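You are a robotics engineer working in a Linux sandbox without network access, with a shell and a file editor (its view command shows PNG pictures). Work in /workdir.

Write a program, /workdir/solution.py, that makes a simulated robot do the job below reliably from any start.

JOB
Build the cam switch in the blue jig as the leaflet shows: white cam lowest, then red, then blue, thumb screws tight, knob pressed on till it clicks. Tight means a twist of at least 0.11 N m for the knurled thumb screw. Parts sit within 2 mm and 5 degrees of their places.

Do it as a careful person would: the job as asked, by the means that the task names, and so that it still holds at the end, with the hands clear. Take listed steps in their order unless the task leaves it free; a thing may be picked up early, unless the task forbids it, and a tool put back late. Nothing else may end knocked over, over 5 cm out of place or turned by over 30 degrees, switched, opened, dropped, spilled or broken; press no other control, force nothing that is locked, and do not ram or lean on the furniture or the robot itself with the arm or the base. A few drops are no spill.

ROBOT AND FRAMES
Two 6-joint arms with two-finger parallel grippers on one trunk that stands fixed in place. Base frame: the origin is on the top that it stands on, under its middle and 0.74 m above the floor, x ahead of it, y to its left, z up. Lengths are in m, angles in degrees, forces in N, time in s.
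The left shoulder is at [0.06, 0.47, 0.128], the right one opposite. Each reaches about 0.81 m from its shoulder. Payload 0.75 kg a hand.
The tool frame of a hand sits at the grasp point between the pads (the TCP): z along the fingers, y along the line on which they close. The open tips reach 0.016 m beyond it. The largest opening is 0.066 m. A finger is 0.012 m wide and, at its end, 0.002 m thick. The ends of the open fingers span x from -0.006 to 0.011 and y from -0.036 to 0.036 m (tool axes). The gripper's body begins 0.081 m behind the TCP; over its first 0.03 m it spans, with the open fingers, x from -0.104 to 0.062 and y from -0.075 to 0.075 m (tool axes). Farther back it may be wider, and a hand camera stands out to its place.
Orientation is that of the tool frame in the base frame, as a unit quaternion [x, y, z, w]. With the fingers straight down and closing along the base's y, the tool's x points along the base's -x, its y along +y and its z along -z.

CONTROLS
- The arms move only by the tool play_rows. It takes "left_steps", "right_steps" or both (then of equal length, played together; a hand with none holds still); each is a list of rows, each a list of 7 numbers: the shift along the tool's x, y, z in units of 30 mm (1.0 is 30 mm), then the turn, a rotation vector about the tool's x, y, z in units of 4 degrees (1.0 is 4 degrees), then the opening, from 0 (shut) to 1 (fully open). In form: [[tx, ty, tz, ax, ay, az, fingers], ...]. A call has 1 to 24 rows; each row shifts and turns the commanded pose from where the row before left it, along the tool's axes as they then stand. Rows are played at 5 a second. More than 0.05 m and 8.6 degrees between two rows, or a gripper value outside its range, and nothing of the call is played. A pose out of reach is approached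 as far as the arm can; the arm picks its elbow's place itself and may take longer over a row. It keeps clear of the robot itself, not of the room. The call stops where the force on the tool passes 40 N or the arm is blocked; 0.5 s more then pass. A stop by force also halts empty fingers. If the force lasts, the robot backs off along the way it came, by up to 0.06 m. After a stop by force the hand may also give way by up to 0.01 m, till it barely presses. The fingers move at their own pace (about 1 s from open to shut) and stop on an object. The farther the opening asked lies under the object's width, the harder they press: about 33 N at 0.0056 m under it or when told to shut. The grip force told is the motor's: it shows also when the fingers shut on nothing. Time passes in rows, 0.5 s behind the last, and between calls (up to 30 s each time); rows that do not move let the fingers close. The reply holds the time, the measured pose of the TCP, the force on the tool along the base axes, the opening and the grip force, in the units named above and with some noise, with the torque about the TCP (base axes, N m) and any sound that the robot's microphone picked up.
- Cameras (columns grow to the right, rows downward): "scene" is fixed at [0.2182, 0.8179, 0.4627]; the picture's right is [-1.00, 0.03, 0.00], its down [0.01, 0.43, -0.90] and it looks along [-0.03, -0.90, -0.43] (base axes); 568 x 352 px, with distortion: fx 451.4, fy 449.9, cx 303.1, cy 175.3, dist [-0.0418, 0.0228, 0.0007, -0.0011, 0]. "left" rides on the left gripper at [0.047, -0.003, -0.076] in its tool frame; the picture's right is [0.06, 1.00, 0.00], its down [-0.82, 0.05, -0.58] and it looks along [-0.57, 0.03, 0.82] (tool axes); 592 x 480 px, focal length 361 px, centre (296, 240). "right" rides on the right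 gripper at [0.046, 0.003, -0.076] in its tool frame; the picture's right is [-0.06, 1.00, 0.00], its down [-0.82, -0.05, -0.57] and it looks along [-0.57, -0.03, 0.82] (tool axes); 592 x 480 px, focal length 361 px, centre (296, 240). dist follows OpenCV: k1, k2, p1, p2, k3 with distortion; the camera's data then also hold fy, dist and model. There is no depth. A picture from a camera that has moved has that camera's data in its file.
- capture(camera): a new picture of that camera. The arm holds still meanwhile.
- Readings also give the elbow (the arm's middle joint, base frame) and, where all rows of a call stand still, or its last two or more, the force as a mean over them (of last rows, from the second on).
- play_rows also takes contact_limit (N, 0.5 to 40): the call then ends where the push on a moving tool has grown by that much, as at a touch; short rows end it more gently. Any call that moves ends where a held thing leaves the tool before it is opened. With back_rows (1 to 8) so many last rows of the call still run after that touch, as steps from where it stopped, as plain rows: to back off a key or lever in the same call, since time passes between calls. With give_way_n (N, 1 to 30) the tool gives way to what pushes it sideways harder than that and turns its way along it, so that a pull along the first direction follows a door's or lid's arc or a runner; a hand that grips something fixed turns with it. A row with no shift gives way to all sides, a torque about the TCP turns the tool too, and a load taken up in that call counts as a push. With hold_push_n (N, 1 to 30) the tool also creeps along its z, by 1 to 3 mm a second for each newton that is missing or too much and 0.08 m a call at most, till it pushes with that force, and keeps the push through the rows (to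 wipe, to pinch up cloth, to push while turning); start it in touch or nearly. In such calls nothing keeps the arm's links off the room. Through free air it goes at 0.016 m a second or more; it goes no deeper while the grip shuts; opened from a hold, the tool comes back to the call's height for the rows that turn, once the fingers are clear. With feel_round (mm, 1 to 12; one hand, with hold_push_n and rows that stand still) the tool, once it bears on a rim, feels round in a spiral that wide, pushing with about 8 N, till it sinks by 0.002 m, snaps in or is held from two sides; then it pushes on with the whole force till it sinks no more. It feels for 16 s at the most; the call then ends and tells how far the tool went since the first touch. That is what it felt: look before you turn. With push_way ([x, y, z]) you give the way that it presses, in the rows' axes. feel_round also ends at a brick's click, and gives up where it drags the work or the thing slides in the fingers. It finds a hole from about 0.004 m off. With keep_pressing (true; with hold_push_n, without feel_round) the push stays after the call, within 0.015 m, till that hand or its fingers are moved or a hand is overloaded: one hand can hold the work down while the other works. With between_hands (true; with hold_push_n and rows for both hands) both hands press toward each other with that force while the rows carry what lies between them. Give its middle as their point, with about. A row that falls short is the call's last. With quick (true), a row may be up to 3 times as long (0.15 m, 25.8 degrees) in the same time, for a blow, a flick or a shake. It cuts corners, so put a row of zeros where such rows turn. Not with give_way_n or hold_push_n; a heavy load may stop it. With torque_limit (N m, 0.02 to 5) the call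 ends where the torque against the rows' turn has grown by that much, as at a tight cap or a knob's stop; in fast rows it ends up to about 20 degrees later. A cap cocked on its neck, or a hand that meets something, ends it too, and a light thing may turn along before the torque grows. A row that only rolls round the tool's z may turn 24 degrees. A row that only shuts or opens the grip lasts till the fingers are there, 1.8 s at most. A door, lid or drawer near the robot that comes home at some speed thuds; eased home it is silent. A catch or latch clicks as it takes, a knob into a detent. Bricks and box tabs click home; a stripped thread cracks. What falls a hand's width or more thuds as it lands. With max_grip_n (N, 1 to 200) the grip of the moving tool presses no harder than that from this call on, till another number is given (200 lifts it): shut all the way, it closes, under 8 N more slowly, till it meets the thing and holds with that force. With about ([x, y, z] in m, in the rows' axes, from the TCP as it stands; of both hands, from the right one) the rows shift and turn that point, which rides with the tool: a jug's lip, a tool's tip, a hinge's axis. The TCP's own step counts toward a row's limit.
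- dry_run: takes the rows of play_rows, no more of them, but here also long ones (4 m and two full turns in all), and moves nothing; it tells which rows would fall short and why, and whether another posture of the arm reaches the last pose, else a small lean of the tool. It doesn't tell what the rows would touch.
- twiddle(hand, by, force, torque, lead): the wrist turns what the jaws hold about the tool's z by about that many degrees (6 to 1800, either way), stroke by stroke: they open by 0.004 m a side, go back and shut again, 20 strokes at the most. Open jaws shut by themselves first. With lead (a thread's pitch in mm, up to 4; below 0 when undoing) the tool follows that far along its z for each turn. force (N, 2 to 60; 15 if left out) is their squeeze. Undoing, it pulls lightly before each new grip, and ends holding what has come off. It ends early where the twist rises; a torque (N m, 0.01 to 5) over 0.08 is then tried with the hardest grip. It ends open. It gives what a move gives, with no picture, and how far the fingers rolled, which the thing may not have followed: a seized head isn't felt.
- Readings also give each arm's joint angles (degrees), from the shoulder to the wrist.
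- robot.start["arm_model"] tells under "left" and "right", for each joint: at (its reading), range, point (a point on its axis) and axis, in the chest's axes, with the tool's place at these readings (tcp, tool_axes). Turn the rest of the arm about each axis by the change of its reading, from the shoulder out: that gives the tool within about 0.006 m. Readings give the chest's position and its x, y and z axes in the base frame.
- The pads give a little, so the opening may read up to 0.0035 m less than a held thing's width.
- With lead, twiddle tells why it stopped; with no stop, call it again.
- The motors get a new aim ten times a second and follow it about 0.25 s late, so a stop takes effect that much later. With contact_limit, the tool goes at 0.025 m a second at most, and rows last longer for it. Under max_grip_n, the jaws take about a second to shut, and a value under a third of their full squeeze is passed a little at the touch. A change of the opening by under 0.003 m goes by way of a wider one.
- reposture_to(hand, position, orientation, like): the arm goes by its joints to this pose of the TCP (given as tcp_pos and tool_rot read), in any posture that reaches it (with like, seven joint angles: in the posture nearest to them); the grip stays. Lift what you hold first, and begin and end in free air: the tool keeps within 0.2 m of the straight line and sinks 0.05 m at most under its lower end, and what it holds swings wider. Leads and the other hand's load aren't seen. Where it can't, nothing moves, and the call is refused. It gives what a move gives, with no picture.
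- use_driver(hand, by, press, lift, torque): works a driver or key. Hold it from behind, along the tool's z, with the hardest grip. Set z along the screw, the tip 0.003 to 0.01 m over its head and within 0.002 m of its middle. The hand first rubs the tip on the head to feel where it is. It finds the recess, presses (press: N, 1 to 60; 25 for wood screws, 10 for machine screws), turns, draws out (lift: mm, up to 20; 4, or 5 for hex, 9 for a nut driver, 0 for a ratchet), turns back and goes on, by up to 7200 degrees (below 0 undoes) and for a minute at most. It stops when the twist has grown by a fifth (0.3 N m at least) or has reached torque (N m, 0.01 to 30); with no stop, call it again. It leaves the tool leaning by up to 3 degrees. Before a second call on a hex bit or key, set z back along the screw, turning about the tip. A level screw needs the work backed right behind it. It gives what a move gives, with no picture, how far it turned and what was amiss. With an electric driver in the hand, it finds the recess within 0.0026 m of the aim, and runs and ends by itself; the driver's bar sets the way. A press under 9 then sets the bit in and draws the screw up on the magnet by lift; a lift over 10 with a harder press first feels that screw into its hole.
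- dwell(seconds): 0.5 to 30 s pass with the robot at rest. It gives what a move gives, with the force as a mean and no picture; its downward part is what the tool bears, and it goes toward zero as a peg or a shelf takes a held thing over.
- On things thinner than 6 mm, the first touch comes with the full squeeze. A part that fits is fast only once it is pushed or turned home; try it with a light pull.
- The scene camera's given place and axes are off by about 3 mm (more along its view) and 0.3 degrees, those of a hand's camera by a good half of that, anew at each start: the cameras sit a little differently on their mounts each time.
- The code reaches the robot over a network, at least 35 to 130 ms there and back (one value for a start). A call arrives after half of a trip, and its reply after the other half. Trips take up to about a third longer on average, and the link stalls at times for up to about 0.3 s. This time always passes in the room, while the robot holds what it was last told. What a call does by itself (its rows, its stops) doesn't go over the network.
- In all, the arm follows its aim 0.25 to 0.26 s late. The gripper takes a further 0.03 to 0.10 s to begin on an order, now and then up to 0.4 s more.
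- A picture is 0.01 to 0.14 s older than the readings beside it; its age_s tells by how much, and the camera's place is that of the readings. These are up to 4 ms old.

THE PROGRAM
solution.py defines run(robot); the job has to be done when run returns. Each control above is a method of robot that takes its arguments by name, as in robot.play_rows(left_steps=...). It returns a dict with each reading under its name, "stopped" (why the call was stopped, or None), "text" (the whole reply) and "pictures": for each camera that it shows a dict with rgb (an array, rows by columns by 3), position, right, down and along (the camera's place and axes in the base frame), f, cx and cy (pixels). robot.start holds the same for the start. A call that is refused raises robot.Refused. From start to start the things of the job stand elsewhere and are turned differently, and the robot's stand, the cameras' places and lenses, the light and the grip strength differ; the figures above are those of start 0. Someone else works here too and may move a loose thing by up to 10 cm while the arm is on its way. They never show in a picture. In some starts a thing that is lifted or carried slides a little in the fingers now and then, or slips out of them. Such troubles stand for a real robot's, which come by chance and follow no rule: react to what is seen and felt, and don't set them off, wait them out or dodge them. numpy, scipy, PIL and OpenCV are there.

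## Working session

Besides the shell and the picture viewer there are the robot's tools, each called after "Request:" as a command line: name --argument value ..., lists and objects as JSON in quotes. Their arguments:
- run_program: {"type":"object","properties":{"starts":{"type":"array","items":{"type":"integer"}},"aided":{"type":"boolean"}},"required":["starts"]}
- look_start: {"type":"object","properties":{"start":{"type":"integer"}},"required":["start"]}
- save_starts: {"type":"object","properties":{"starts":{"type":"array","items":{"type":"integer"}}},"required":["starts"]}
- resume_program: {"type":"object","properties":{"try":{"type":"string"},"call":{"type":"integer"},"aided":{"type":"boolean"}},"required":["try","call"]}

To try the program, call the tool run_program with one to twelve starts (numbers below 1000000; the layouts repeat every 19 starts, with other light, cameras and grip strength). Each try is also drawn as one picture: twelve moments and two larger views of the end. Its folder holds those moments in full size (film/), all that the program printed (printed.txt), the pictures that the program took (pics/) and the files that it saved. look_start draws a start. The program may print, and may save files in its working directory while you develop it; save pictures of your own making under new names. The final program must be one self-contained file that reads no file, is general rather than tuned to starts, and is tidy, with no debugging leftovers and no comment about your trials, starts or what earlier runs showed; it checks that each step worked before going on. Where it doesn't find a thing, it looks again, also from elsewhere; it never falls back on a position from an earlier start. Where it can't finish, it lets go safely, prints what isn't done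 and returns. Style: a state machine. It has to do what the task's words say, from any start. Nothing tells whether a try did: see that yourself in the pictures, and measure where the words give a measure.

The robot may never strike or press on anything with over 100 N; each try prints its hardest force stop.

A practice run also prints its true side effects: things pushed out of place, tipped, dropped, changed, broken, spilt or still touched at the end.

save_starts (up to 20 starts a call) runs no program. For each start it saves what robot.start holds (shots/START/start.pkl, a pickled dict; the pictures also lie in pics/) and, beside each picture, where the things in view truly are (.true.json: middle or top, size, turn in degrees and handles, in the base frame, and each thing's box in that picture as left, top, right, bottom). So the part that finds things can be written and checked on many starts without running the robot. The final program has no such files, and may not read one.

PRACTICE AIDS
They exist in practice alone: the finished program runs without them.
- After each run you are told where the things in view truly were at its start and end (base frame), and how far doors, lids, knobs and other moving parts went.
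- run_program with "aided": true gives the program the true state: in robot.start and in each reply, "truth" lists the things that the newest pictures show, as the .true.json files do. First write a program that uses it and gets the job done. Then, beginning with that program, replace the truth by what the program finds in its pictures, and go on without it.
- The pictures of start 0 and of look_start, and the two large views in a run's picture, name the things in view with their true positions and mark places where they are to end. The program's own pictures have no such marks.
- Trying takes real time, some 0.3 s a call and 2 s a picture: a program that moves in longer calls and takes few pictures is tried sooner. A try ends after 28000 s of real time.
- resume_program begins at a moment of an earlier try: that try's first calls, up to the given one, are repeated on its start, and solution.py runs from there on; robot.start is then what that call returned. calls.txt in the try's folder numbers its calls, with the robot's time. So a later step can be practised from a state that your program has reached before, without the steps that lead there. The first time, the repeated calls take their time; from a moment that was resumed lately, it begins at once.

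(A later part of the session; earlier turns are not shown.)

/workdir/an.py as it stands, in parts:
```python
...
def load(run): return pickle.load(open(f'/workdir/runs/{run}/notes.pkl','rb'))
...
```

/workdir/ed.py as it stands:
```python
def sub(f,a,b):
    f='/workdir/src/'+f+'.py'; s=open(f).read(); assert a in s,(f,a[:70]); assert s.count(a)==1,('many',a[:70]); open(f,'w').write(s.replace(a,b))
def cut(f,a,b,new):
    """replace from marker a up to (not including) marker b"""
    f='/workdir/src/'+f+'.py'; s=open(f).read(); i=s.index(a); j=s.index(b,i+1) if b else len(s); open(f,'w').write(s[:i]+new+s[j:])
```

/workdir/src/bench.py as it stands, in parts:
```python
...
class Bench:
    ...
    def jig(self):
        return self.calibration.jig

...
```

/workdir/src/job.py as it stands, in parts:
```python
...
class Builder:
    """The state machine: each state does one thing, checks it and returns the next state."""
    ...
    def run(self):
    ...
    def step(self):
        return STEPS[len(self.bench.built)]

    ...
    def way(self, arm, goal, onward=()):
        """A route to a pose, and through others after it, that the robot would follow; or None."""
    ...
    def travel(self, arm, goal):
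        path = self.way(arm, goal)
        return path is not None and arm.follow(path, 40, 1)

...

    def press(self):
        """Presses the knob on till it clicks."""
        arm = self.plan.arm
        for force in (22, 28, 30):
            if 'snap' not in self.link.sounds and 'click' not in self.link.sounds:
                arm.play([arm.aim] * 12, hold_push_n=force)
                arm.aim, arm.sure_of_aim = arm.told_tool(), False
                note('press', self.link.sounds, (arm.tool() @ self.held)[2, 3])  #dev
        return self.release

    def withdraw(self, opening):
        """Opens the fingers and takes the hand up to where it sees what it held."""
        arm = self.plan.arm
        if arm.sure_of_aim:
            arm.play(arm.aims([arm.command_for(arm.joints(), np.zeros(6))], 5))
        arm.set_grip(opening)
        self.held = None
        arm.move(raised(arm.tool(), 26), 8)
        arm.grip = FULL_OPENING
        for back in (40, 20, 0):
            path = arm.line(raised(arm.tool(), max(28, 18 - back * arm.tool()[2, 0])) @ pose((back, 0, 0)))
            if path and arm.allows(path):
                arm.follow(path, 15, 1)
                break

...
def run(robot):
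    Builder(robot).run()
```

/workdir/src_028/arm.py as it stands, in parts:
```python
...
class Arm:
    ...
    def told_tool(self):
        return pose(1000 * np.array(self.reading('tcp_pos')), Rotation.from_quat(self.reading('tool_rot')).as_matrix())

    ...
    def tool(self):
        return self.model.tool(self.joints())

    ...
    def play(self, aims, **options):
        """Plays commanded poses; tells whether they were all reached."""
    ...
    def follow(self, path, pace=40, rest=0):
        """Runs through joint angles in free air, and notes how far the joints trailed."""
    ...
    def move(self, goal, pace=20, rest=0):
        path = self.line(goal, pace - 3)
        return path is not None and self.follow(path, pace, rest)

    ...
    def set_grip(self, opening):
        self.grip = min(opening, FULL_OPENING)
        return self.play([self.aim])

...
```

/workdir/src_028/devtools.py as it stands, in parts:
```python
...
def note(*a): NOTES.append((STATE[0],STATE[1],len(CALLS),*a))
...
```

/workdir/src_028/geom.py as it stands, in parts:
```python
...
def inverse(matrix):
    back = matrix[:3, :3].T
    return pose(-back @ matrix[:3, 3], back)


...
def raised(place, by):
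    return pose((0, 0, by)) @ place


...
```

View /workdir/v/a.png

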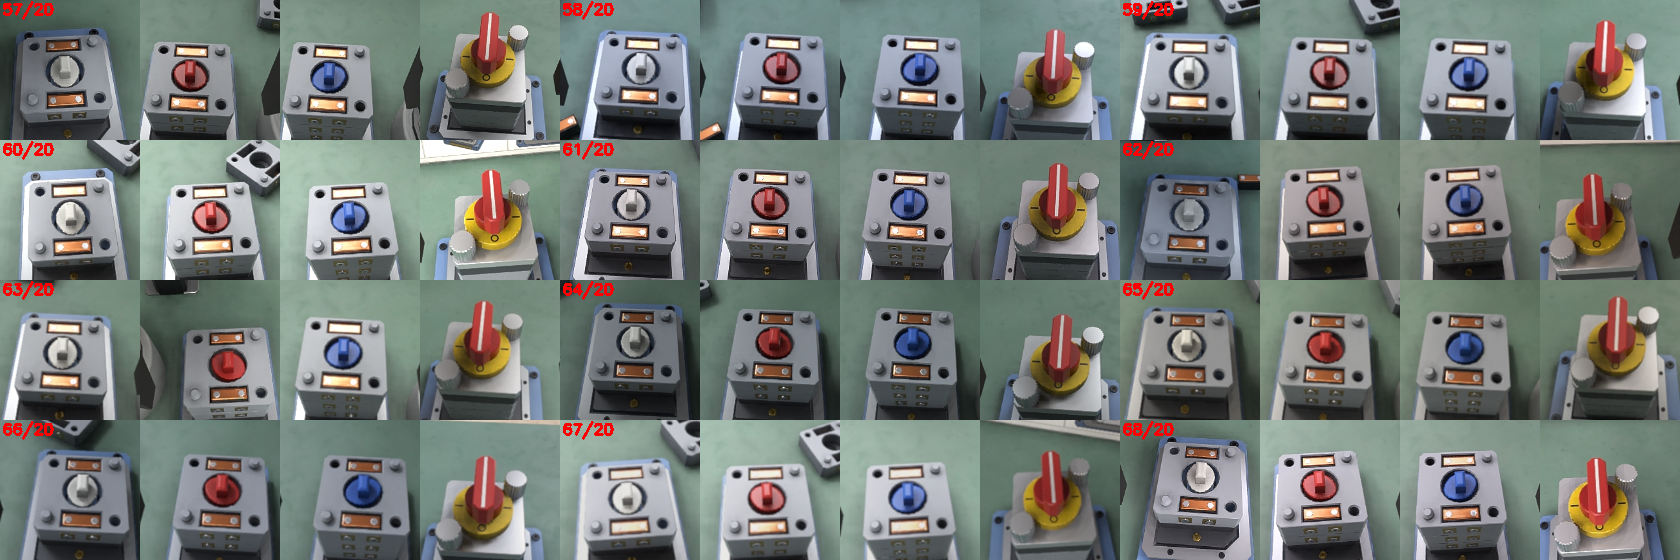

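```bash
cd /workdir && export OMP_NUM_THREADS=1; cat fullx.py | tail -16; cat > _q.py <<'E'
import pickle,glob,numpy as np
for f in sorted(glob.glob('runs/02[1237]_start*/notes.pkl')):
    N,C=pickle.load(open(f,'rb')); st=[n for n in N if n[3]=='state']; dr=[n[2] for n in N if n[3]=='DROP']
    sl=[]
    for a,b,c in zip(st,st[1:],st[2:]):
        if b[0]=='mend' and c[0] in('choose','check','seek') and not any(a[2]<=d<=b[2] for d in dr): sl.append(f'{a[1]}{a[0]}')
    print(f[5:-10],[(n[4][:12],round(n[5])) for n in N if n[3]=='press'],sl)
E
python _q.py
```

```text
            self.todo={int(R.choice([16,17])):str(R.choice(['table','way']))}
            self.todo.update([{},{},{11:'way'},{11:'table'},{19:'table'},{18:'way'},{12:'way'},{19:'way'}][R.integers(8)])
            print(self.todo)
        mode=self.todo.pop(len(self.bench.built),None); arm=self.plan.arm
        if mode=='table' and practice_drop(self,'table'): return self.mend
        if mode:
            path=self.way(arm,raised(self.bench.jig@self.plan.seat@inverse(self.held),self.step.mouth+22))
            if path:
                far=[k for k,j in enumerate(path) if math.dist(arm.model.tool(j)[:2,3],self.bench.jig[:2,3])>60]
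                arm.follow(path[:max(far+[1])*3//4+1],40); note('DROP',self.step.name,'way',(arm.tool()@self.held)[:3,3]); arm.set_grip(30+self.plan.hold.width); return self.mend
        return Builder.bring(self)
    def give_up(self):
        if len(self.bench.built) in (11,12) and self.held is None:
            print('skipped',self.step.name); self.bench.built.append((self.step.name,upright(self.step.seat))); self.attempts=self.searches=0; return self.choose
        return Builder.give_up(self)
def _run(robot): Full(robot).run()
021_start0 [] []
021_start10 [] []
021_start12 [] []
021_start14 [('snap', 120)] []
021_start18 [] []
021_start3 [] []
021_start9 [] []
022_start20 [('snap', 120)] []
022_start21 [('snap', 120)] []
022_start23 [] []
022_start24 [('snap', 120)] []
022_start25 [] []
022_start26 [('snap', 120)] []
022_start27 [] []
022_start30 [('snap', 119)] []
022_start32 [('snap', 122)] []
022_start34 [('snap', 120)] []
022_start35 [] []
022_start36 [] ['2lift']
023_start38 [] ['14bring']
023_start42 [('snap', 120)] []
023_start44 [('snap', 120)] []
023_start46 [('snap', 120)] ['15bring']
023_start47 [] ['15lift']
023_start49 [('snap', 120)] []
023_start50 [('snap', 120)] []
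023_start52 [('snap', 120)] []
023_start53 [('snap', 120)] []
023_start54 [] []
023_start55 [('snap', 120)] ['14bring']
027_start19 [('snap', 121)] ['0lift', '0bring']
027_start22 [('snap', 120)] []
027_start28 [('snap', 120)] []
027_start29 [] []
027_start31 [] ['1lift']
027_start33 [] []
027_start37 [] ['1bring', '14lift', '15lift', '15bring']
027_start39 [('snap', 120)] []
027_start40 [] []
027_start43 [] []
027_start45 [] []
027_start51 [] []
```

```bash
cd /workdir && export OMP_NUM_THREADS=1; cat > _e.py <<'E'
from ed import *
cut('job','    def press(self)','    def withdraw','''    def has_clicked(self):
        return 'snap' in self.link.sounds or 'click' in self.link.sounds

    def press(self):
        """Presses the knob on till it clicks."""
        arm = self.plan.arm
        for force in (22, 28, 30, 30):
            if not self.has_clicked():
                arm.play([arm.aim] * 12, hold_push_n=force)
                arm.aim, arm.sure_of_aim = arm.told_tool(), False
                note('press', self.link.sounds, (arm.tool() @ self.held)[2, 3])  #dev
        if not self.has_clicked():
            print('The knob was pressed on, but was not heard to click.')
        return self.release

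''')
E
python _e.py; cat > wayx.py <<'E'
class Full(Builder):
    todo=None
    def bring(self):
        if self.todo is None:
            R=self.rng=np.random.default_rng(int(abs(self.bench.jig[1,3])*1e4))
            self.todo=set(R.choice([0,1,5,9,13,14,14,15,15],2,replace=False).tolist()+[int(R.choice([3,4,7,8,11,12,18,19]))]); print(self.todo)
        k=len(self.bench.built); arm=self.plan.arm
        if k in self.todo:
            self.todo.remove(k)
            path=self.way(arm,raised(self.bench.jig@self.plan.seat@inverse(self.held),self.step.mouth+22))
            if path and len(path)>2:
                cutat=int(self.rng.integers(1,len(path)))
                arm.follow(path[:cutat],40); note('DROP',self.step.name,'way',(arm.tool()@self.held)[:3,3]); arm.set_grip(7+self.plan.hold.width)
                arm.move(raised(arm.tool(),25),20); arm.set_grip(0)
                self.travel(arm,raised(self.bench.jig@self.plan.seat@inverse(self.held),self.step.mouth+30))
                return self.mend
        return Builder.bring(self)
def _run(robot): Full(robot).run()
E
python build.py 99 "$(cat wayx.py)"; cp -r src src_029
```

```text
2482 lines
```

Request:
run_program --starts '[69,70,71,72,73,74,75,76,77,78,79,81]' --aided true

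```text
start 69: the program ran to its end; ended at 1727 s after 1329 calls; force stops 0; side effects: none; picture: runs/030_start69/film.png
truly, at the start (base frame, m): switch foot middle [0.001, 0.162, 0.014], turned -79.0 degrees; contact deck middle [0.145, 0.166, 0.012], turned -96.0 degrees; white cam middle [0.012, -0.105, 0.013], turned -63.0 degrees; contact bridge middle [0.128, -0.008, 0.007], turned -115.0 degrees; contact bridge middle [0.255, -0.017, 0.007], turned -87.0 degrees; contact deck middle [0.175, 0.301, 0.012], turned -51.0 degrees; red cam middle [0.131, -0.131, 0.013], turned -91.0 degrees; contact bridge middle [0.106, -0.076, 0.007], turned -87.0 degrees; contact bridge middle [0.177, -0.128, 0.007], turned -78.0 degrees; contact deck middle [0.271, 0.073, 0.012], turned -72.0 degrees; blue cam middle [0.078, -0.161, 0.013], turned -47.0 degrees; contact bridge middle [0.147, -0.27, 0.007], turned -87.0 degrees; detent housing middle [0.015, 0.272, 0.01], turned -76.0 degrees; star wheel middle [-0.006, -0.282, 0.02], turned -72.0 degrees; front plate middle [0.269, 0.318, 0.007], turned -115.0 degrees; dial ring middle [0.068, -0.279, 0.005], turned -22.0 degrees
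truly, at the end (base frame, m): switch foot middle [0.19, 0.02, 0.03], turned -90.0 degrees; contact deck middle [0.19, 0.02, 0.063], turned -90.0 degrees; contact deck middle [0.19, 0.02, 0.045], turned -90.0 degrees; contact deck middle [0.189, 0.02, 0.081], turned 90.0 degrees; detent housing middle [0.189, 0.02, 0.097], turned -90.0 degrees; front plate middle [0.189, 0.02, 0.109], turned 90.0 degrees; dial ring middle [0.189, 0.019, 0.115], turned 90.0 degrees; bar knob middle [0.189, 0.019, 0.134], turned -90.0 degrees; leaflet middle [0.447, 0.159, 0.133], turned -86.0 degrees
{3, 5, 14}
['finish', 20]

start 70: the program ran to its end; ended at 3070 s after 1950 calls; force stops 4, the hardest at 77 N; side effects: none; picture: runs/030_start70/film.png
truly, at the start (base frame, m): switch foot middle [0.066, 0.11, 0.014], turned -77.0 degrees; contact deck middle [0.04, 0.208, 0.012], turned -93.0 degrees; white cam middle [0.136, 0.076, 0.013], turned -93.0 degrees; contact bridge middle [-0.015, 0.084, 0.007], turned -90.0 degrees; contact bridge middle [0.213, -0.003, 0.007], turned -77.0 degrees; contact deck middle [0.142, 0.357, 0.012], turned -104.0 degrees; red cam middle [0.037, -0.095, 0.013], turned -103.0 degrees; contact bridge middle [0.162, -0.004, 0.007], turned -70.0 degrees; contact bridge middle [0.095, -0.022, 0.007], turned -76.0 degrees; contact deck middle [0.225, 0.191, 0.012], turned -105.0 degrees; blue cam middle [0.11, -0.075, 0.013], turned 12.0 degrees; contact bridge middle [0.159, -0.047, 0.007], turned -80.0 degrees; contact bridge middle [0.099, -0.169, 0.007], turned -98.0 degrees; detent housing middle [-0.001, 0.337, 0.01], turned -101.0 degrees; star wheel middle [0.022, -0.22, 0.02], turned -42.0 degrees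; front plate middle [0.239, 0.374, 0.007], turned -116.0 degrees
truly, at the end (base frame, m): switch foot middle [0.19, 0.07, 0.03], turned -90.0 degrees; contact deck middle [0.191, 0.07, 0.045], turned -90.0 degrees; contact deck middle [0.191, 0.069, 0.081], turned 89.0 degrees; contact deck middle [0.191, 0.069, 0.063], turned -90.0 degrees; detent housing middle [0.191, 0.069, 0.097], turned -91.0 degrees; star wheel middle [0.191, 0.07, 0.11], turned -91.0 degrees; front plate middle [0.191, 0.069, 0.109], turned 88.0 degrees; dial ring middle [0.167, -0.219, 0.005], turned -59.0 degrees; knurled thumb screw middle [0.211, 0.049, 0.076], turned -40.0 degrees; knurled thumb screw middle [0.16, 0.087, 0.076], turned -120.0 degrees; bar knob middle [0.234, -0.178, 0.014], turned -77.0 degrees; leaflet middle [0.481, 0.174, 0.133], turned -112.0 degrees
{13, 4, 5}
Not done: screw, dial ring, knob
['finish', 17]

start 71: the program ran to its end; ended at 2020 s after 1037 calls; force stops 0; side effects: none; picture: runs/030_start71/film.png
truly, at the start (base frame, m): switch foot middle [0.209, -0.057, 0.014], turned 95.0 degrees; contact deck middle [0.158, -0.182, 0.012], turned 59.0 degrees; white cam middle [0.326, 0.026, 0.013], turned 120.0 degrees; contact bridge middle [0.21, 0.101, 0.007], turned 109.0 degrees; contact bridge middle [0.268, 0.018, 0.007], turned 120.0 degrees; contact deck middle [0.117, -0.307, 0.012], turned 95.0 degrees; red cam middle [0.163, 0.052, 0.013], turned 60.0 degrees; contact bridge middle [0.218, 0.032, 0.007], turned 82.0 degrees; contact bridge middle [0.072, 0.07, 0.007], turned 110.0 degrees; contact deck middle [0.04, -0.146, 0.012], turned 124.0 degrees; blue cam middle [0.217, 0.236, 0.013], turned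 131.0 degrees; contact bridge middle [0.151, 0.094, 0.007], turned 87.0 degrees; contact bridge middle [0.121, 0.183, 0.007], turned 104.0 degrees; detent housing middle [0.274, -0.161, 0.01], turned 57.0 degrees; star wheel middle [0.162, 0.353, 0.02], turned 83.0 degrees; front plate middle [0.031, -0.286, 0.007], turned 68.0 degrees
truly, at the end (base frame, m): switch foot middle [0.191, -0.058, 0.014], turned 92.0 degrees; contact deck middle [0.11, -0.019, 0.046], turned 89.0 degrees; contact bridge middle [0.268, 0.018, 0.007], turned 120.0 degrees; contact deck middle [0.11, -0.02, 0.028], turned 89.0 degrees; red cam middle [0.11, -0.018, 0.068], turned 90.0 degrees; contact deck middle [0.109, -0.019, 0.064], turned 89.0 degrees; blue cam middle [0.217, 0.236, 0.013], turned 131.0 degrees; contact bridge middle [0.121, 0.183, 0.007], turned 104.0 degrees; detent housing middle [0.274, -0.161, 0.01], turned 57.0 degrees; star wheel middle [0.162, 0.353, 0.02], turned 83.0 degrees; front plate middle [0.031, -0.286, 0.007], turned 68.0 degrees; dial ring middle [0.234, 0.306, 0.005], turned 129.0 degrees; knurled thumb screw middle [0.049, 0.121, 0.054], turned 90.0 degrees; knurled thumb screw middle [0.049, 0.169, 0.054], turned 90.0 degrees; bar knob middle [0.082, 0.237, 0.014], turned 113.0 degrees
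{0, 1, 7}
Not done: deck, bridge, bridge, blue cam, housing, star wheel, plate, screw, screw, dial ring, knob
['finish', 9]

start 72: the program ran to its end; ended at 1306 s after 798 calls; force stops 0; side effects: cs bridge on the floor; picture: runs/030_start72/film.png
truly, at the start (base frame, m): switch foot middle [0.3, -0.042, 0.014], turned 101.0 degrees; contact deck middle [0.193, -0.154, 0.012], turned 82.0 degrees; white cam middle [0.228, -0.038, 0.013], turned 120.0 degrees; contact bridge middle [0.226, 0.006, 0.007], turned 73.0 degrees; contact bridge middle [0.127, 0.097, 0.007], turned 103.0 degrees; contact deck middle [0.148, -0.241, 0.012], turned 104.0 degrees; red cam middle [0.275, 0.133, 0.013], turned 94.0 degrees; contact bridge middle [0.11, 0.215, 0.007], turned 93.0 degrees; contact bridge middle [0.273, 0.059, 0.007], turned 86.0 degrees; contact deck middle [0.052, -0.144, 0.012], turned 110.0 degrees; blue cam middle [0.215, 0.254, 0.013], turned 171.0 degrees; contact bridge middle [0.194, 0.207, 0.007], turned 86.0 degrees; contact bridge middle [0.179, 0.15, 0.007], turned 58.0 degrees; detent housing middle [0.282, -0.183, 0.01], turned 70.0 degrees; star wheel middle [0.301, 0.274, 0.02], turned 129.0 degrees; front plate middle [0.045, -0.276, 0.007], turned 111.0 degrees
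truly, at the end (base frame, m): switch foot middle [0.11, -0.02, 0.03], turned 90.0 degrees; contact deck middle [0.111, -0.019, 0.082], turned 90.0 degrees; contact deck middle [0.11, -0.02, 0.046], turned 90.0 degrees; contact deck middle [0.11, -0.019, 0.064], turned 90.0 degrees; blue cam middle [0.215, 0.254, 0.013], turned 171.0 degrees; detent housing middle [0.282, -0.183, 0.01], turned 70.0 degrees; star wheel middle [0.301, 0.274, 0.02], turned 129.0 degrees; front plate middle [0.045, -0.276, 0.007], turned 111.0 degrees; dial ring middle [0.073, 0.265, 0.005], turned 133.0 degrees; knurled thumb screw middle [0.049, 0.121, 0.054], turned 90.0 degrees; knurled thumb screw middle [0.049, 0.169, 0.054], turned 90.0 degrees; bar knob middle [-0.022, 0.243, 0.014], turned 92.0 degrees
{11, 5, 15}
Not done: bridge, blue cam, housing, star wheel, plate, screw, screw, dial ring, knob
['finish', 11]

start 73: the program ran to its end; ended at 1803 s after 1567 calls; force stops 0; side effects: none; picture: runs/030_start73/film.png
truly, at the start (base frame, m): switch foot middle [0.282, -0.117, 0.014], turned 128.0 degrees; contact deck middle [0.173, -0.125, 0.012], turned 76.0 degrees; white cam middle [0.253, 0.092, 0.013], turned 97.0 degrees; contact bridge middle [0.297, 0.046, 0.007], turned 68.0 degrees; contact bridge middle [0.187, 0.064, 0.007], turned 60.0 degrees; contact deck middle [0.133, -0.295, 0.012], turned 85.0 degrees; red cam middle [0.304, 0.118, 0.013], turned 91.0 degrees; contact bridge middle [0.222, 0.145, 0.007], turned 63.0 degrees; contact bridge middle [0.14, 0.182, 0.007], turned 80.0 degrees; contact deck middle [0.033, -0.21, 0.012], turned 94.0 degrees; blue cam middle [0.317, 0.212, 0.013], turned 165.0 degrees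; contact bridge middle [0.218, 0.216, 0.007], turned 66.0 degrees; contact bridge middle [0.069, 0.21, 0.007], turned 86.0 degrees; detent housing middle [0.284, -0.266, 0.01], turned 96.0 degrees; star wheel middle [0.26, 0.305, 0.02], turned 81.0 degrees; front plate middle [0.043, -0.302, 0.007], turned 56.0 degrees
truly, at the end (base frame, m): switch foot middle [0.11, -0.02, 0.03], turned 90.0 degrees; contact deck middle [0.111, -0.019, 0.082], turned 90.0 degrees; contact deck middle [0.111, -0.019, 0.046], turned 90.0 degrees; contact deck middle [0.111, -0.019, 0.064], turned 90.0 degrees; detent housing middle [0.111, -0.018, 0.098], turned 90.0 degrees; star wheel middle [0.112, -0.017, 0.111], turned 89.0 degrees; front plate middle [0.236, -0.051, 0.007], turned 60.0 degrees; dial ring middle [0.177, 0.322, 0.005], turned 145.0 degrees; knurled thumb screw middle [0.049, 0.121, 0.054], turned 90.0 degrees; knurled thumb screw middle [0.049, 0.169, 0.054], turned 90.0 degrees; bar knob middle [0.022, 0.284, 0.014], turned 128.0 degrees
{11, 5, 15}
Not done: plate, screw, screw, dial ring, knob
['finish', 15]

start 74: the program ran to its end; ended at 2594 s after 2287 calls; force stops 0; side effects: none; picture: runs/030_start74/film.png
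truly, at the start (base frame, m): switch foot middle [0.224, -0.036, 0.014], turned 80.0 degrees; contact deck middle [0.157, -0.149, 0.012], turned 69.0 degrees; white cam middle [0.272, 0.092, 0.013], turned 106.0 degrees; contact bridge middle [0.269, 0.05, 0.007], turned 70.0 degrees; contact bridge middle [0.103, 0.09, 0.007], turned 49.0 degrees; contact deck middle [0.162, -0.325, 0.012], turned 135.0 degrees; red cam middle [0.179, 0.22, 0.013], turned 96.0 degrees; contact bridge middle [0.15, 0.057, 0.007], turned 85.0 degrees; contact bridge middle [0.045, 0.082, 0.007], turned 109.0 degrees; contact deck middle [0.064, -0.215, 0.012], turned 117.0 degrees; blue cam middle [0.282, 0.143, 0.013], turned 165.0 degrees; contact bridge middle [0.153, 0.09, 0.007], turned 89.0 degrees; contact bridge middle [0.147, 0.137, 0.007], turned 103.0 degrees; detent housing middle [0.26, -0.291, 0.01], turned 118.0 degrees; star wheel middle [0.236, 0.272, 0.02], turned 140.0 degrees; dial ring middle [0.175, 0.282, 0.005], turned 164.0 degrees
truly, at the end (base frame, m): switch foot middle [0.11, -0.02, 0.03], turned 90.0 degrees; contact deck middle [0.11, -0.019, 0.081], turned 90.0 degrees; contact deck middle [0.11, -0.019, 0.045], turned 90.0 degrees; contact deck middle [0.11, -0.019, 0.063], turned 90.0 degrees; detent housing middle [0.11, -0.019, 0.097], turned 90.0 degrees; star wheel middle [0.11, -0.018, 0.11], turned 89.0 degrees; front plate middle [0.11, -0.018, 0.109], turned 90.0 degrees; dial ring middle [0.197, -0.092, 0.005], turned 88.0 degrees; knurled thumb screw middle [0.131, -0.041, 0.076], turned 58.0 degrees; knurled thumb screw middle [0.089, 0.001, 0.076], turned 87.0 degrees
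{18, 5, 14}
Not done: dial ring, knob
['finish', 18]

start 75: the program ran to its end; ended at 1514 s after 1344 calls; force stops 0; side effects: none; picture: runs/030_start75/film.png
truly, at the start (base frame, m): switch foot middle [0.106, 0.004, 0.014], turned -71.0 degrees; contact deck middle [0.059, 0.114, 0.012], turned -96.0 degrees; white cam middle [-0.007, -0.151, 0.013], turned -82.0 degrees; contact bridge middle [0.015, -0.07, 0.007], turned -75.0 degrees; contact bridge middle [0.12, -0.072, 0.007], turned -119.0 degrees; contact deck middle [0.153, 0.136, 0.012], turned -71.0 degrees; red cam middle [0.092, -0.196, 0.013], turned -134.0 degrees; contact bridge middle [0.142, -0.136, 0.007], turned -110.0 degrees; contact bridge middle [0.209, -0.108, 0.007], turned -65.0 degrees; contact deck middle [0.236, 0.16, 0.012], turned -88.0 degrees; blue cam middle [-0.023, -0.276, 0.013], turned -15.0 degrees; contact bridge middle [0.033, -0.161, 0.007], turned -54.0 degrees; contact bridge middle [0.193, -0.278, 0.007], turned -80.0 degrees; detent housing middle [0.158, 0.248, 0.01], turned -90.0 degrees; star wheel middle [-0.012, -0.332, 0.02], turned -47.0 degrees; front plate middle [0.281, 0.274, 0.007], turned -117.0 degrees
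truly, at the end (base frame, m): switch foot middle [0.19, -0.03, 0.03], turned -90.0 degrees; contact deck middle [0.19, -0.03, 0.045], turned -90.0 degrees; contact deck middle [0.189, -0.03, 0.081], turned -90.0 degrees; red cam middle [0.021, -0.1, 0.01], turned 160.0 degrees; contact deck middle [0.19, -0.03, 0.063], turned -90.0 degrees; detent housing middle [0.189, -0.03, 0.097], turned -90.0 degrees; front plate middle [0.189, -0.03, 0.109], turned -89.0 degrees; dial ring middle [0.189, -0.03, 0.115], turned -89.0 degrees; knurled thumb screw middle [0.169, -0.009, 0.076], turned -130.0 degrees; knurled thumb screw middle [0.211, -0.051, 0.076], turned -89.0 degrees; bar knob middle [0.189, -0.03, 0.134], turned -90.0 degrees; leaflet middle [0.46, -0.093, 0.133], turned -107.0 degrees
{8, 1, 14}
['finish', 20]

start 76: the program ran to its end; ended at 1519 s after 1251 calls; force stops 0; side effects: none; picture: runs/030_start76/film.png
truly, at the start (base frame, m): switch foot middle [0.183, -0.086, 0.014], turned 89.0 degrees; contact deck middle [0.175, -0.185, 0.012], turned 73.0 degrees; white cam middle [0.254, 0.0, 0.013], turned 81.0 degrees; contact bridge middle [0.204, -0.018, 0.007], turned 70.0 degrees; contact bridge middle [0.262, 0.074, 0.007], turned 55.0 degrees; contact deck middle [0.087, -0.296, 0.012], turned 94.0 degrees; red cam middle [0.303, 0.023, 0.013], turned 92.0 degrees; contact bridge middle [0.199, 0.116, 0.007], turned 118.0 degrees; contact bridge middle [0.186, 0.174, 0.007], turned 83.0 degrees; contact deck middle [0.001, -0.157, 0.012], turned 82.0 degrees; blue cam middle [0.313, 0.126, 0.013], turned -177.0 degrees; contact bridge middle [0.142, 0.166, 0.007], turned 109.0 degrees; contact bridge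 middle [0.153, 0.248, 0.007], turned 54.0 degrees; detent housing middle [0.296, -0.182, 0.01], turned 75.0 degrees; star wheel middle [0.295, 0.268, 0.02], turned 87.0 degrees; front plate middle [-0.022, -0.256, 0.007], turned 86.0 degrees
truly, at the end (base frame, m): switch foot middle [0.11, -0.02, 0.03], turned 89.0 degrees; contact deck middle [0.111, -0.019, 0.081], turned 89.0 degrees; contact deck middle [0.11, -0.02, 0.045], turned 89.0 degrees; contact deck middle [0.11, -0.02, 0.063], turned 89.0 degrees; detent housing middle [0.111, -0.019, 0.097], turned 89.0 degrees; front plate middle [0.111, -0.019, 0.109], turned 89.0 degrees; dial ring middle [0.111, -0.019, 0.115], turned 89.0 degrees; knurled thumb screw middle [0.131, -0.041, 0.076], turned 58.0 degrees; knurled thumb screw middle [0.089, 0.001, 0.076], turned 75.0 degrees; bar knob middle [0.111, -0.02, 0.134], turned -90.0 degrees
{4, 5, 15}
['finish', 20]

start 77: the program ran to its end; ended at 1549 s after 1312 calls; force stops 0; side effects: none; picture: runs/030_start77/film.png
truly, at the start (base frame, m): switch foot middle [0.254, -0.042, 0.014], turned 83.0 degrees; contact deck middle [0.239, -0.136, 0.012], turned 100.0 degrees; white cam middle [0.308, 0.056, 0.013], turned 78.0 degrees; contact bridge middle [0.168, 0.012, 0.007], turned 122.0 degrees; contact bridge middle [0.213, 0.03, 0.007], turned 92.0 degrees; contact deck middle [0.166, -0.295, 0.012], turned 101.0 degrees; red cam middle [0.175, 0.119, 0.013], turned 27.0 degrees; contact bridge middle [0.229, 0.165, 0.007], turned 72.0 degrees; contact bridge middle [0.174, 0.07, 0.007], turned 101.0 degrees; blue cam middle [0.247, 0.246, 0.013], turned 166.0 degrees; contact bridge middle [0.182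, 0.252, 0.007], turned 91.0 degrees; contact bridge middle [0.165, 0.215, 0.007], turned 111.0 degrees; detent housing middle [0.28, -0.235, 0.01], turned 88.0 degrees; star wheel middle [0.303, 0.3, 0.02], turned 76.0 degrees; front plate middle [0.038, -0.284, 0.007], turned 54.0 degrees; dial ring middle [0.165, 0.303, 0.005], turned 164.0 degrees
truly, at the end (base frame, m): switch foot middle [0.11, -0.02, 0.03], turned 90.0 degrees; contact deck middle [0.11, -0.019, 0.081], turned 90.0 degrees; contact deck middle [0.11, -0.02, 0.045], turned 90.0 degrees; contact deck middle [0.11, -0.02, 0.063], turned 90.0 degrees; detent housing middle [0.11, -0.019, 0.097], turned 90.0 degrees; front plate middle [0.11, -0.019, 0.109], turned 90.0 degrees; dial ring middle [0.11, -0.019, 0.115], turned 91.0 degrees; knurled thumb screw middle [0.131, -0.041, 0.076], turned -179.0 degrees; knurled thumb screw middle [0.089, 0.001, 0.076], turned 91.0 degrees; bar knob middle [0.11, -0.019, 0.134], turned 91.0 degrees
{0, 7, 15}
['finish', 20]

start 78: the program ran to its end; ended at 2558 s after 1820 calls; force stops 0; side effects: none; picture: runs/030_start78/film.png
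truly, at the start (base frame, m): switch foot middle [0.262, -0.069, 0.014], turned 126.0 degrees; contact deck middle [0.148, -0.14, 0.012], turned 101.0 degrees; white cam middle [0.174, 0.021, 0.013], turned 133.0 degrees; contact bridge middle [0.256, 0.048, 0.007], turned 101.0 degrees; contact bridge middle [0.115, 0.1, 0.007], turned 104.0 degrees; contact deck middle [0.144, -0.28, 0.012], turned 62.0 degrees; red cam middle [0.297, 0.102, 0.013], turned 60.0 degrees; contact bridge middle [0.216, 0.152, 0.007], turned 138.0 degrees; contact bridge middle [0.113, 0.162, 0.007], turned 93.0 degrees; contact deck middle [0.057, -0.146, 0.012], turned 110.0 degrees; blue cam middle [0.295, 0.17, 0.013], turned 144.0 degrees; contact bridge middle [0.21, 0.241, 0.007], turned 69.0 degrees; contact bridge middle [0.151, 0.221, 0.007], turned 101.0 degrees; detent housing middle [0.3, -0.263, 0.01], turned 72.0 degrees; star wheel middle [0.267, 0.296, 0.02], turned 135.0 degrees; front plate middle [0.008, -0.31, 0.007], turned 116.0 degrees
truly, at the end (base frame, m): switch foot middle [0.11, -0.02, 0.03], turned 90.0 degrees; contact deck middle [0.11, -0.021, 0.063], turned 90.0 degrees; contact deck middle [0.11, -0.02, 0.045], turned -90.0 degrees; contact deck middle [0.11, -0.02, 0.081], turned 90.0 degrees; detent housing middle [0.11, -0.02, 0.097], turned 90.0 degrees; front plate middle [0.111, -0.02, 0.109], turned 90.0 degrees; dial ring middle [0.111, -0.02, 0.115], turned 90.0 degrees; knurled thumb screw middle [0.131, -0.041, 0.076], turned 62.0 degrees; knurled thumb screw middle [0.089, 0.001, 0.076], turned 84.0 degrees; bar knob middle [0.11, -0.02, 0.134], turned 90.0 degrees
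{9, 19, 1}
['finish', 20]

start 79: the program ran to its end; ended at 1580 s after 1283 calls; force stops 0; side effects: none; picture: runs/030_start79/film.png
truly, at the start (base frame, m): switch foot middle [0.048, 0.156, 0.014], turned -68.0 degrees; contact deck middle [0.15, 0.199, 0.012], turned -97.0 degrees; white cam middle [-0.008, -0.083, 0.013], turned -102.0 degrees; contact bridge middle [0.083, -0.118, 0.007], turned -61.0 degrees; contact bridge middle [0.259, -0.071, 0.007], turned -121.0 degrees; contact deck middle [0.127, 0.306, 0.012], turned -66.0 degrees; red cam middle [0.121, -0.033, 0.013], turned -97.0 degrees; contact bridge middle [0.169, -0.084, 0.007], turned -119.0 degrees; contact bridge middle [0.064, -0.071, 0.007], turned -58.0 degrees; contact deck middle [0.251, 0.122, 0.012], turned -50.0 degrees; blue cam middle [-0.017, -0.13, 0.013], turned -36.0 degrees; contact bridge middle [0.197, -0.251, 0.007], turned -83.0 degrees; contact bridge middle [0.134, -0.17, 0.007], turned -88.0 degrees; detent housing middle [0.036, 0.286, 0.01], turned -73.0 degrees; star wheel middle [0.05, -0.28, 0.02], turned -54.0 degrees; front plate middle [0.237, 0.262, 0.007], turned -96.0 degrees
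truly, at the end (base frame, m): switch foot middle [0.19, 0.02, 0.03], turned -91.0 degrees; contact deck middle [0.19, 0.02, 0.081], turned -91.0 degrees; contact deck middle [0.19, 0.02, 0.045], turned -91.0 degrees; contact deck middle [0.19, 0.02, 0.063], turned -91.0 degrees; detent housing middle [0.19, 0.02, 0.097], turned -91.0 degrees; star wheel middle [0.19, 0.02, 0.11], turned -91.0 degrees; front plate middle [0.19, 0.02, 0.109], turned -91.0 degrees; dial ring middle [0.19, 0.02, 0.115], turned -91.0 degrees; knurled thumb screw middle [0.169, 0.041, 0.076], turned -168.0 degrees; knurled thumb screw middle [0.211, -0.001, 0.076], turned -63.0 degrees; bar knob middle [0.19, 0.02, 0.134], turned -91.0 degrees
{0, 18, 14}
['finish', 20]

start 81: the program ran to its end; ended at 1719 s after 1518 calls; force stops 0; side effects: none; picture: runs/030_start81/film.png
truly, at the start (base frame, m): switch foot middle [0.116, 0.0, 0.014], turned -94.0 degrees; contact deck middle [0.062, 0.118, 0.012], turned -87.0 degrees; white cam middle [0.061, -0.071, 0.013], turned -82.0 degrees; contact bridge middle [0.056, -0.138, 0.007], turned -49.0 degrees; contact bridge middle [0.189, -0.114, 0.007], turned -70.0 degrees; contact deck middle [0.156, 0.223, 0.012], turned -97.0 degrees; red cam middle [0.01, -0.101, 0.013], turned -125.0 degrees; contact bridge middle [0.149, -0.179, 0.007], turned -105.0 degrees; contact bridge middle [0.134, -0.096, 0.007], turned -88.0 degrees; contact deck middle [0.215, 0.067, 0.012], turned -90.0 degrees; blue cam middle [-0.012, -0.198, 0.013], turned 12.0 degrees; contact bridge middle [0.081, -0.199, 0.007], turned -81.0 degrees; contact bridge middle [0.178, -0.217, 0.007], turned -75.0 degrees; detent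 housing middle [0.061, 0.276, 0.01], turned -117.0 degrees; star wheel middle [0.064, -0.315, 0.02], turned -101.0 degrees; front plate middle [0.263, 0.286, 0.007], turned -123.0 degrees
truly, at the end (base frame, m): switch foot middle [0.19, -0.03, 0.03], turned -90.0 degrees; contact deck middle [0.189, -0.029, 0.081], turned -90.0 degrees; contact deck middle [0.19, -0.029, 0.063], turned -90.0 degrees; contact deck middle [0.19, -0.029, 0.045], turned -90.0 degrees; detent housing middle [0.189, -0.029, 0.097], turned -90.0 degrees; front plate middle [0.189, -0.029, 0.109], turned 89.0 degrees; dial ring middle [0.189, -0.029, 0.115], turned -91.0 degrees; knurled thumb screw middle [0.169, -0.009, 0.076], turned -115.0 degrees; knurled thumb screw middle [0.211, -0.051, 0.076], turned -62.0 degrees; bar knob middle [0.189, -0.028, 0.134], turned -90.0 degrees
{0, 11, 15}
['finish', 20]
```

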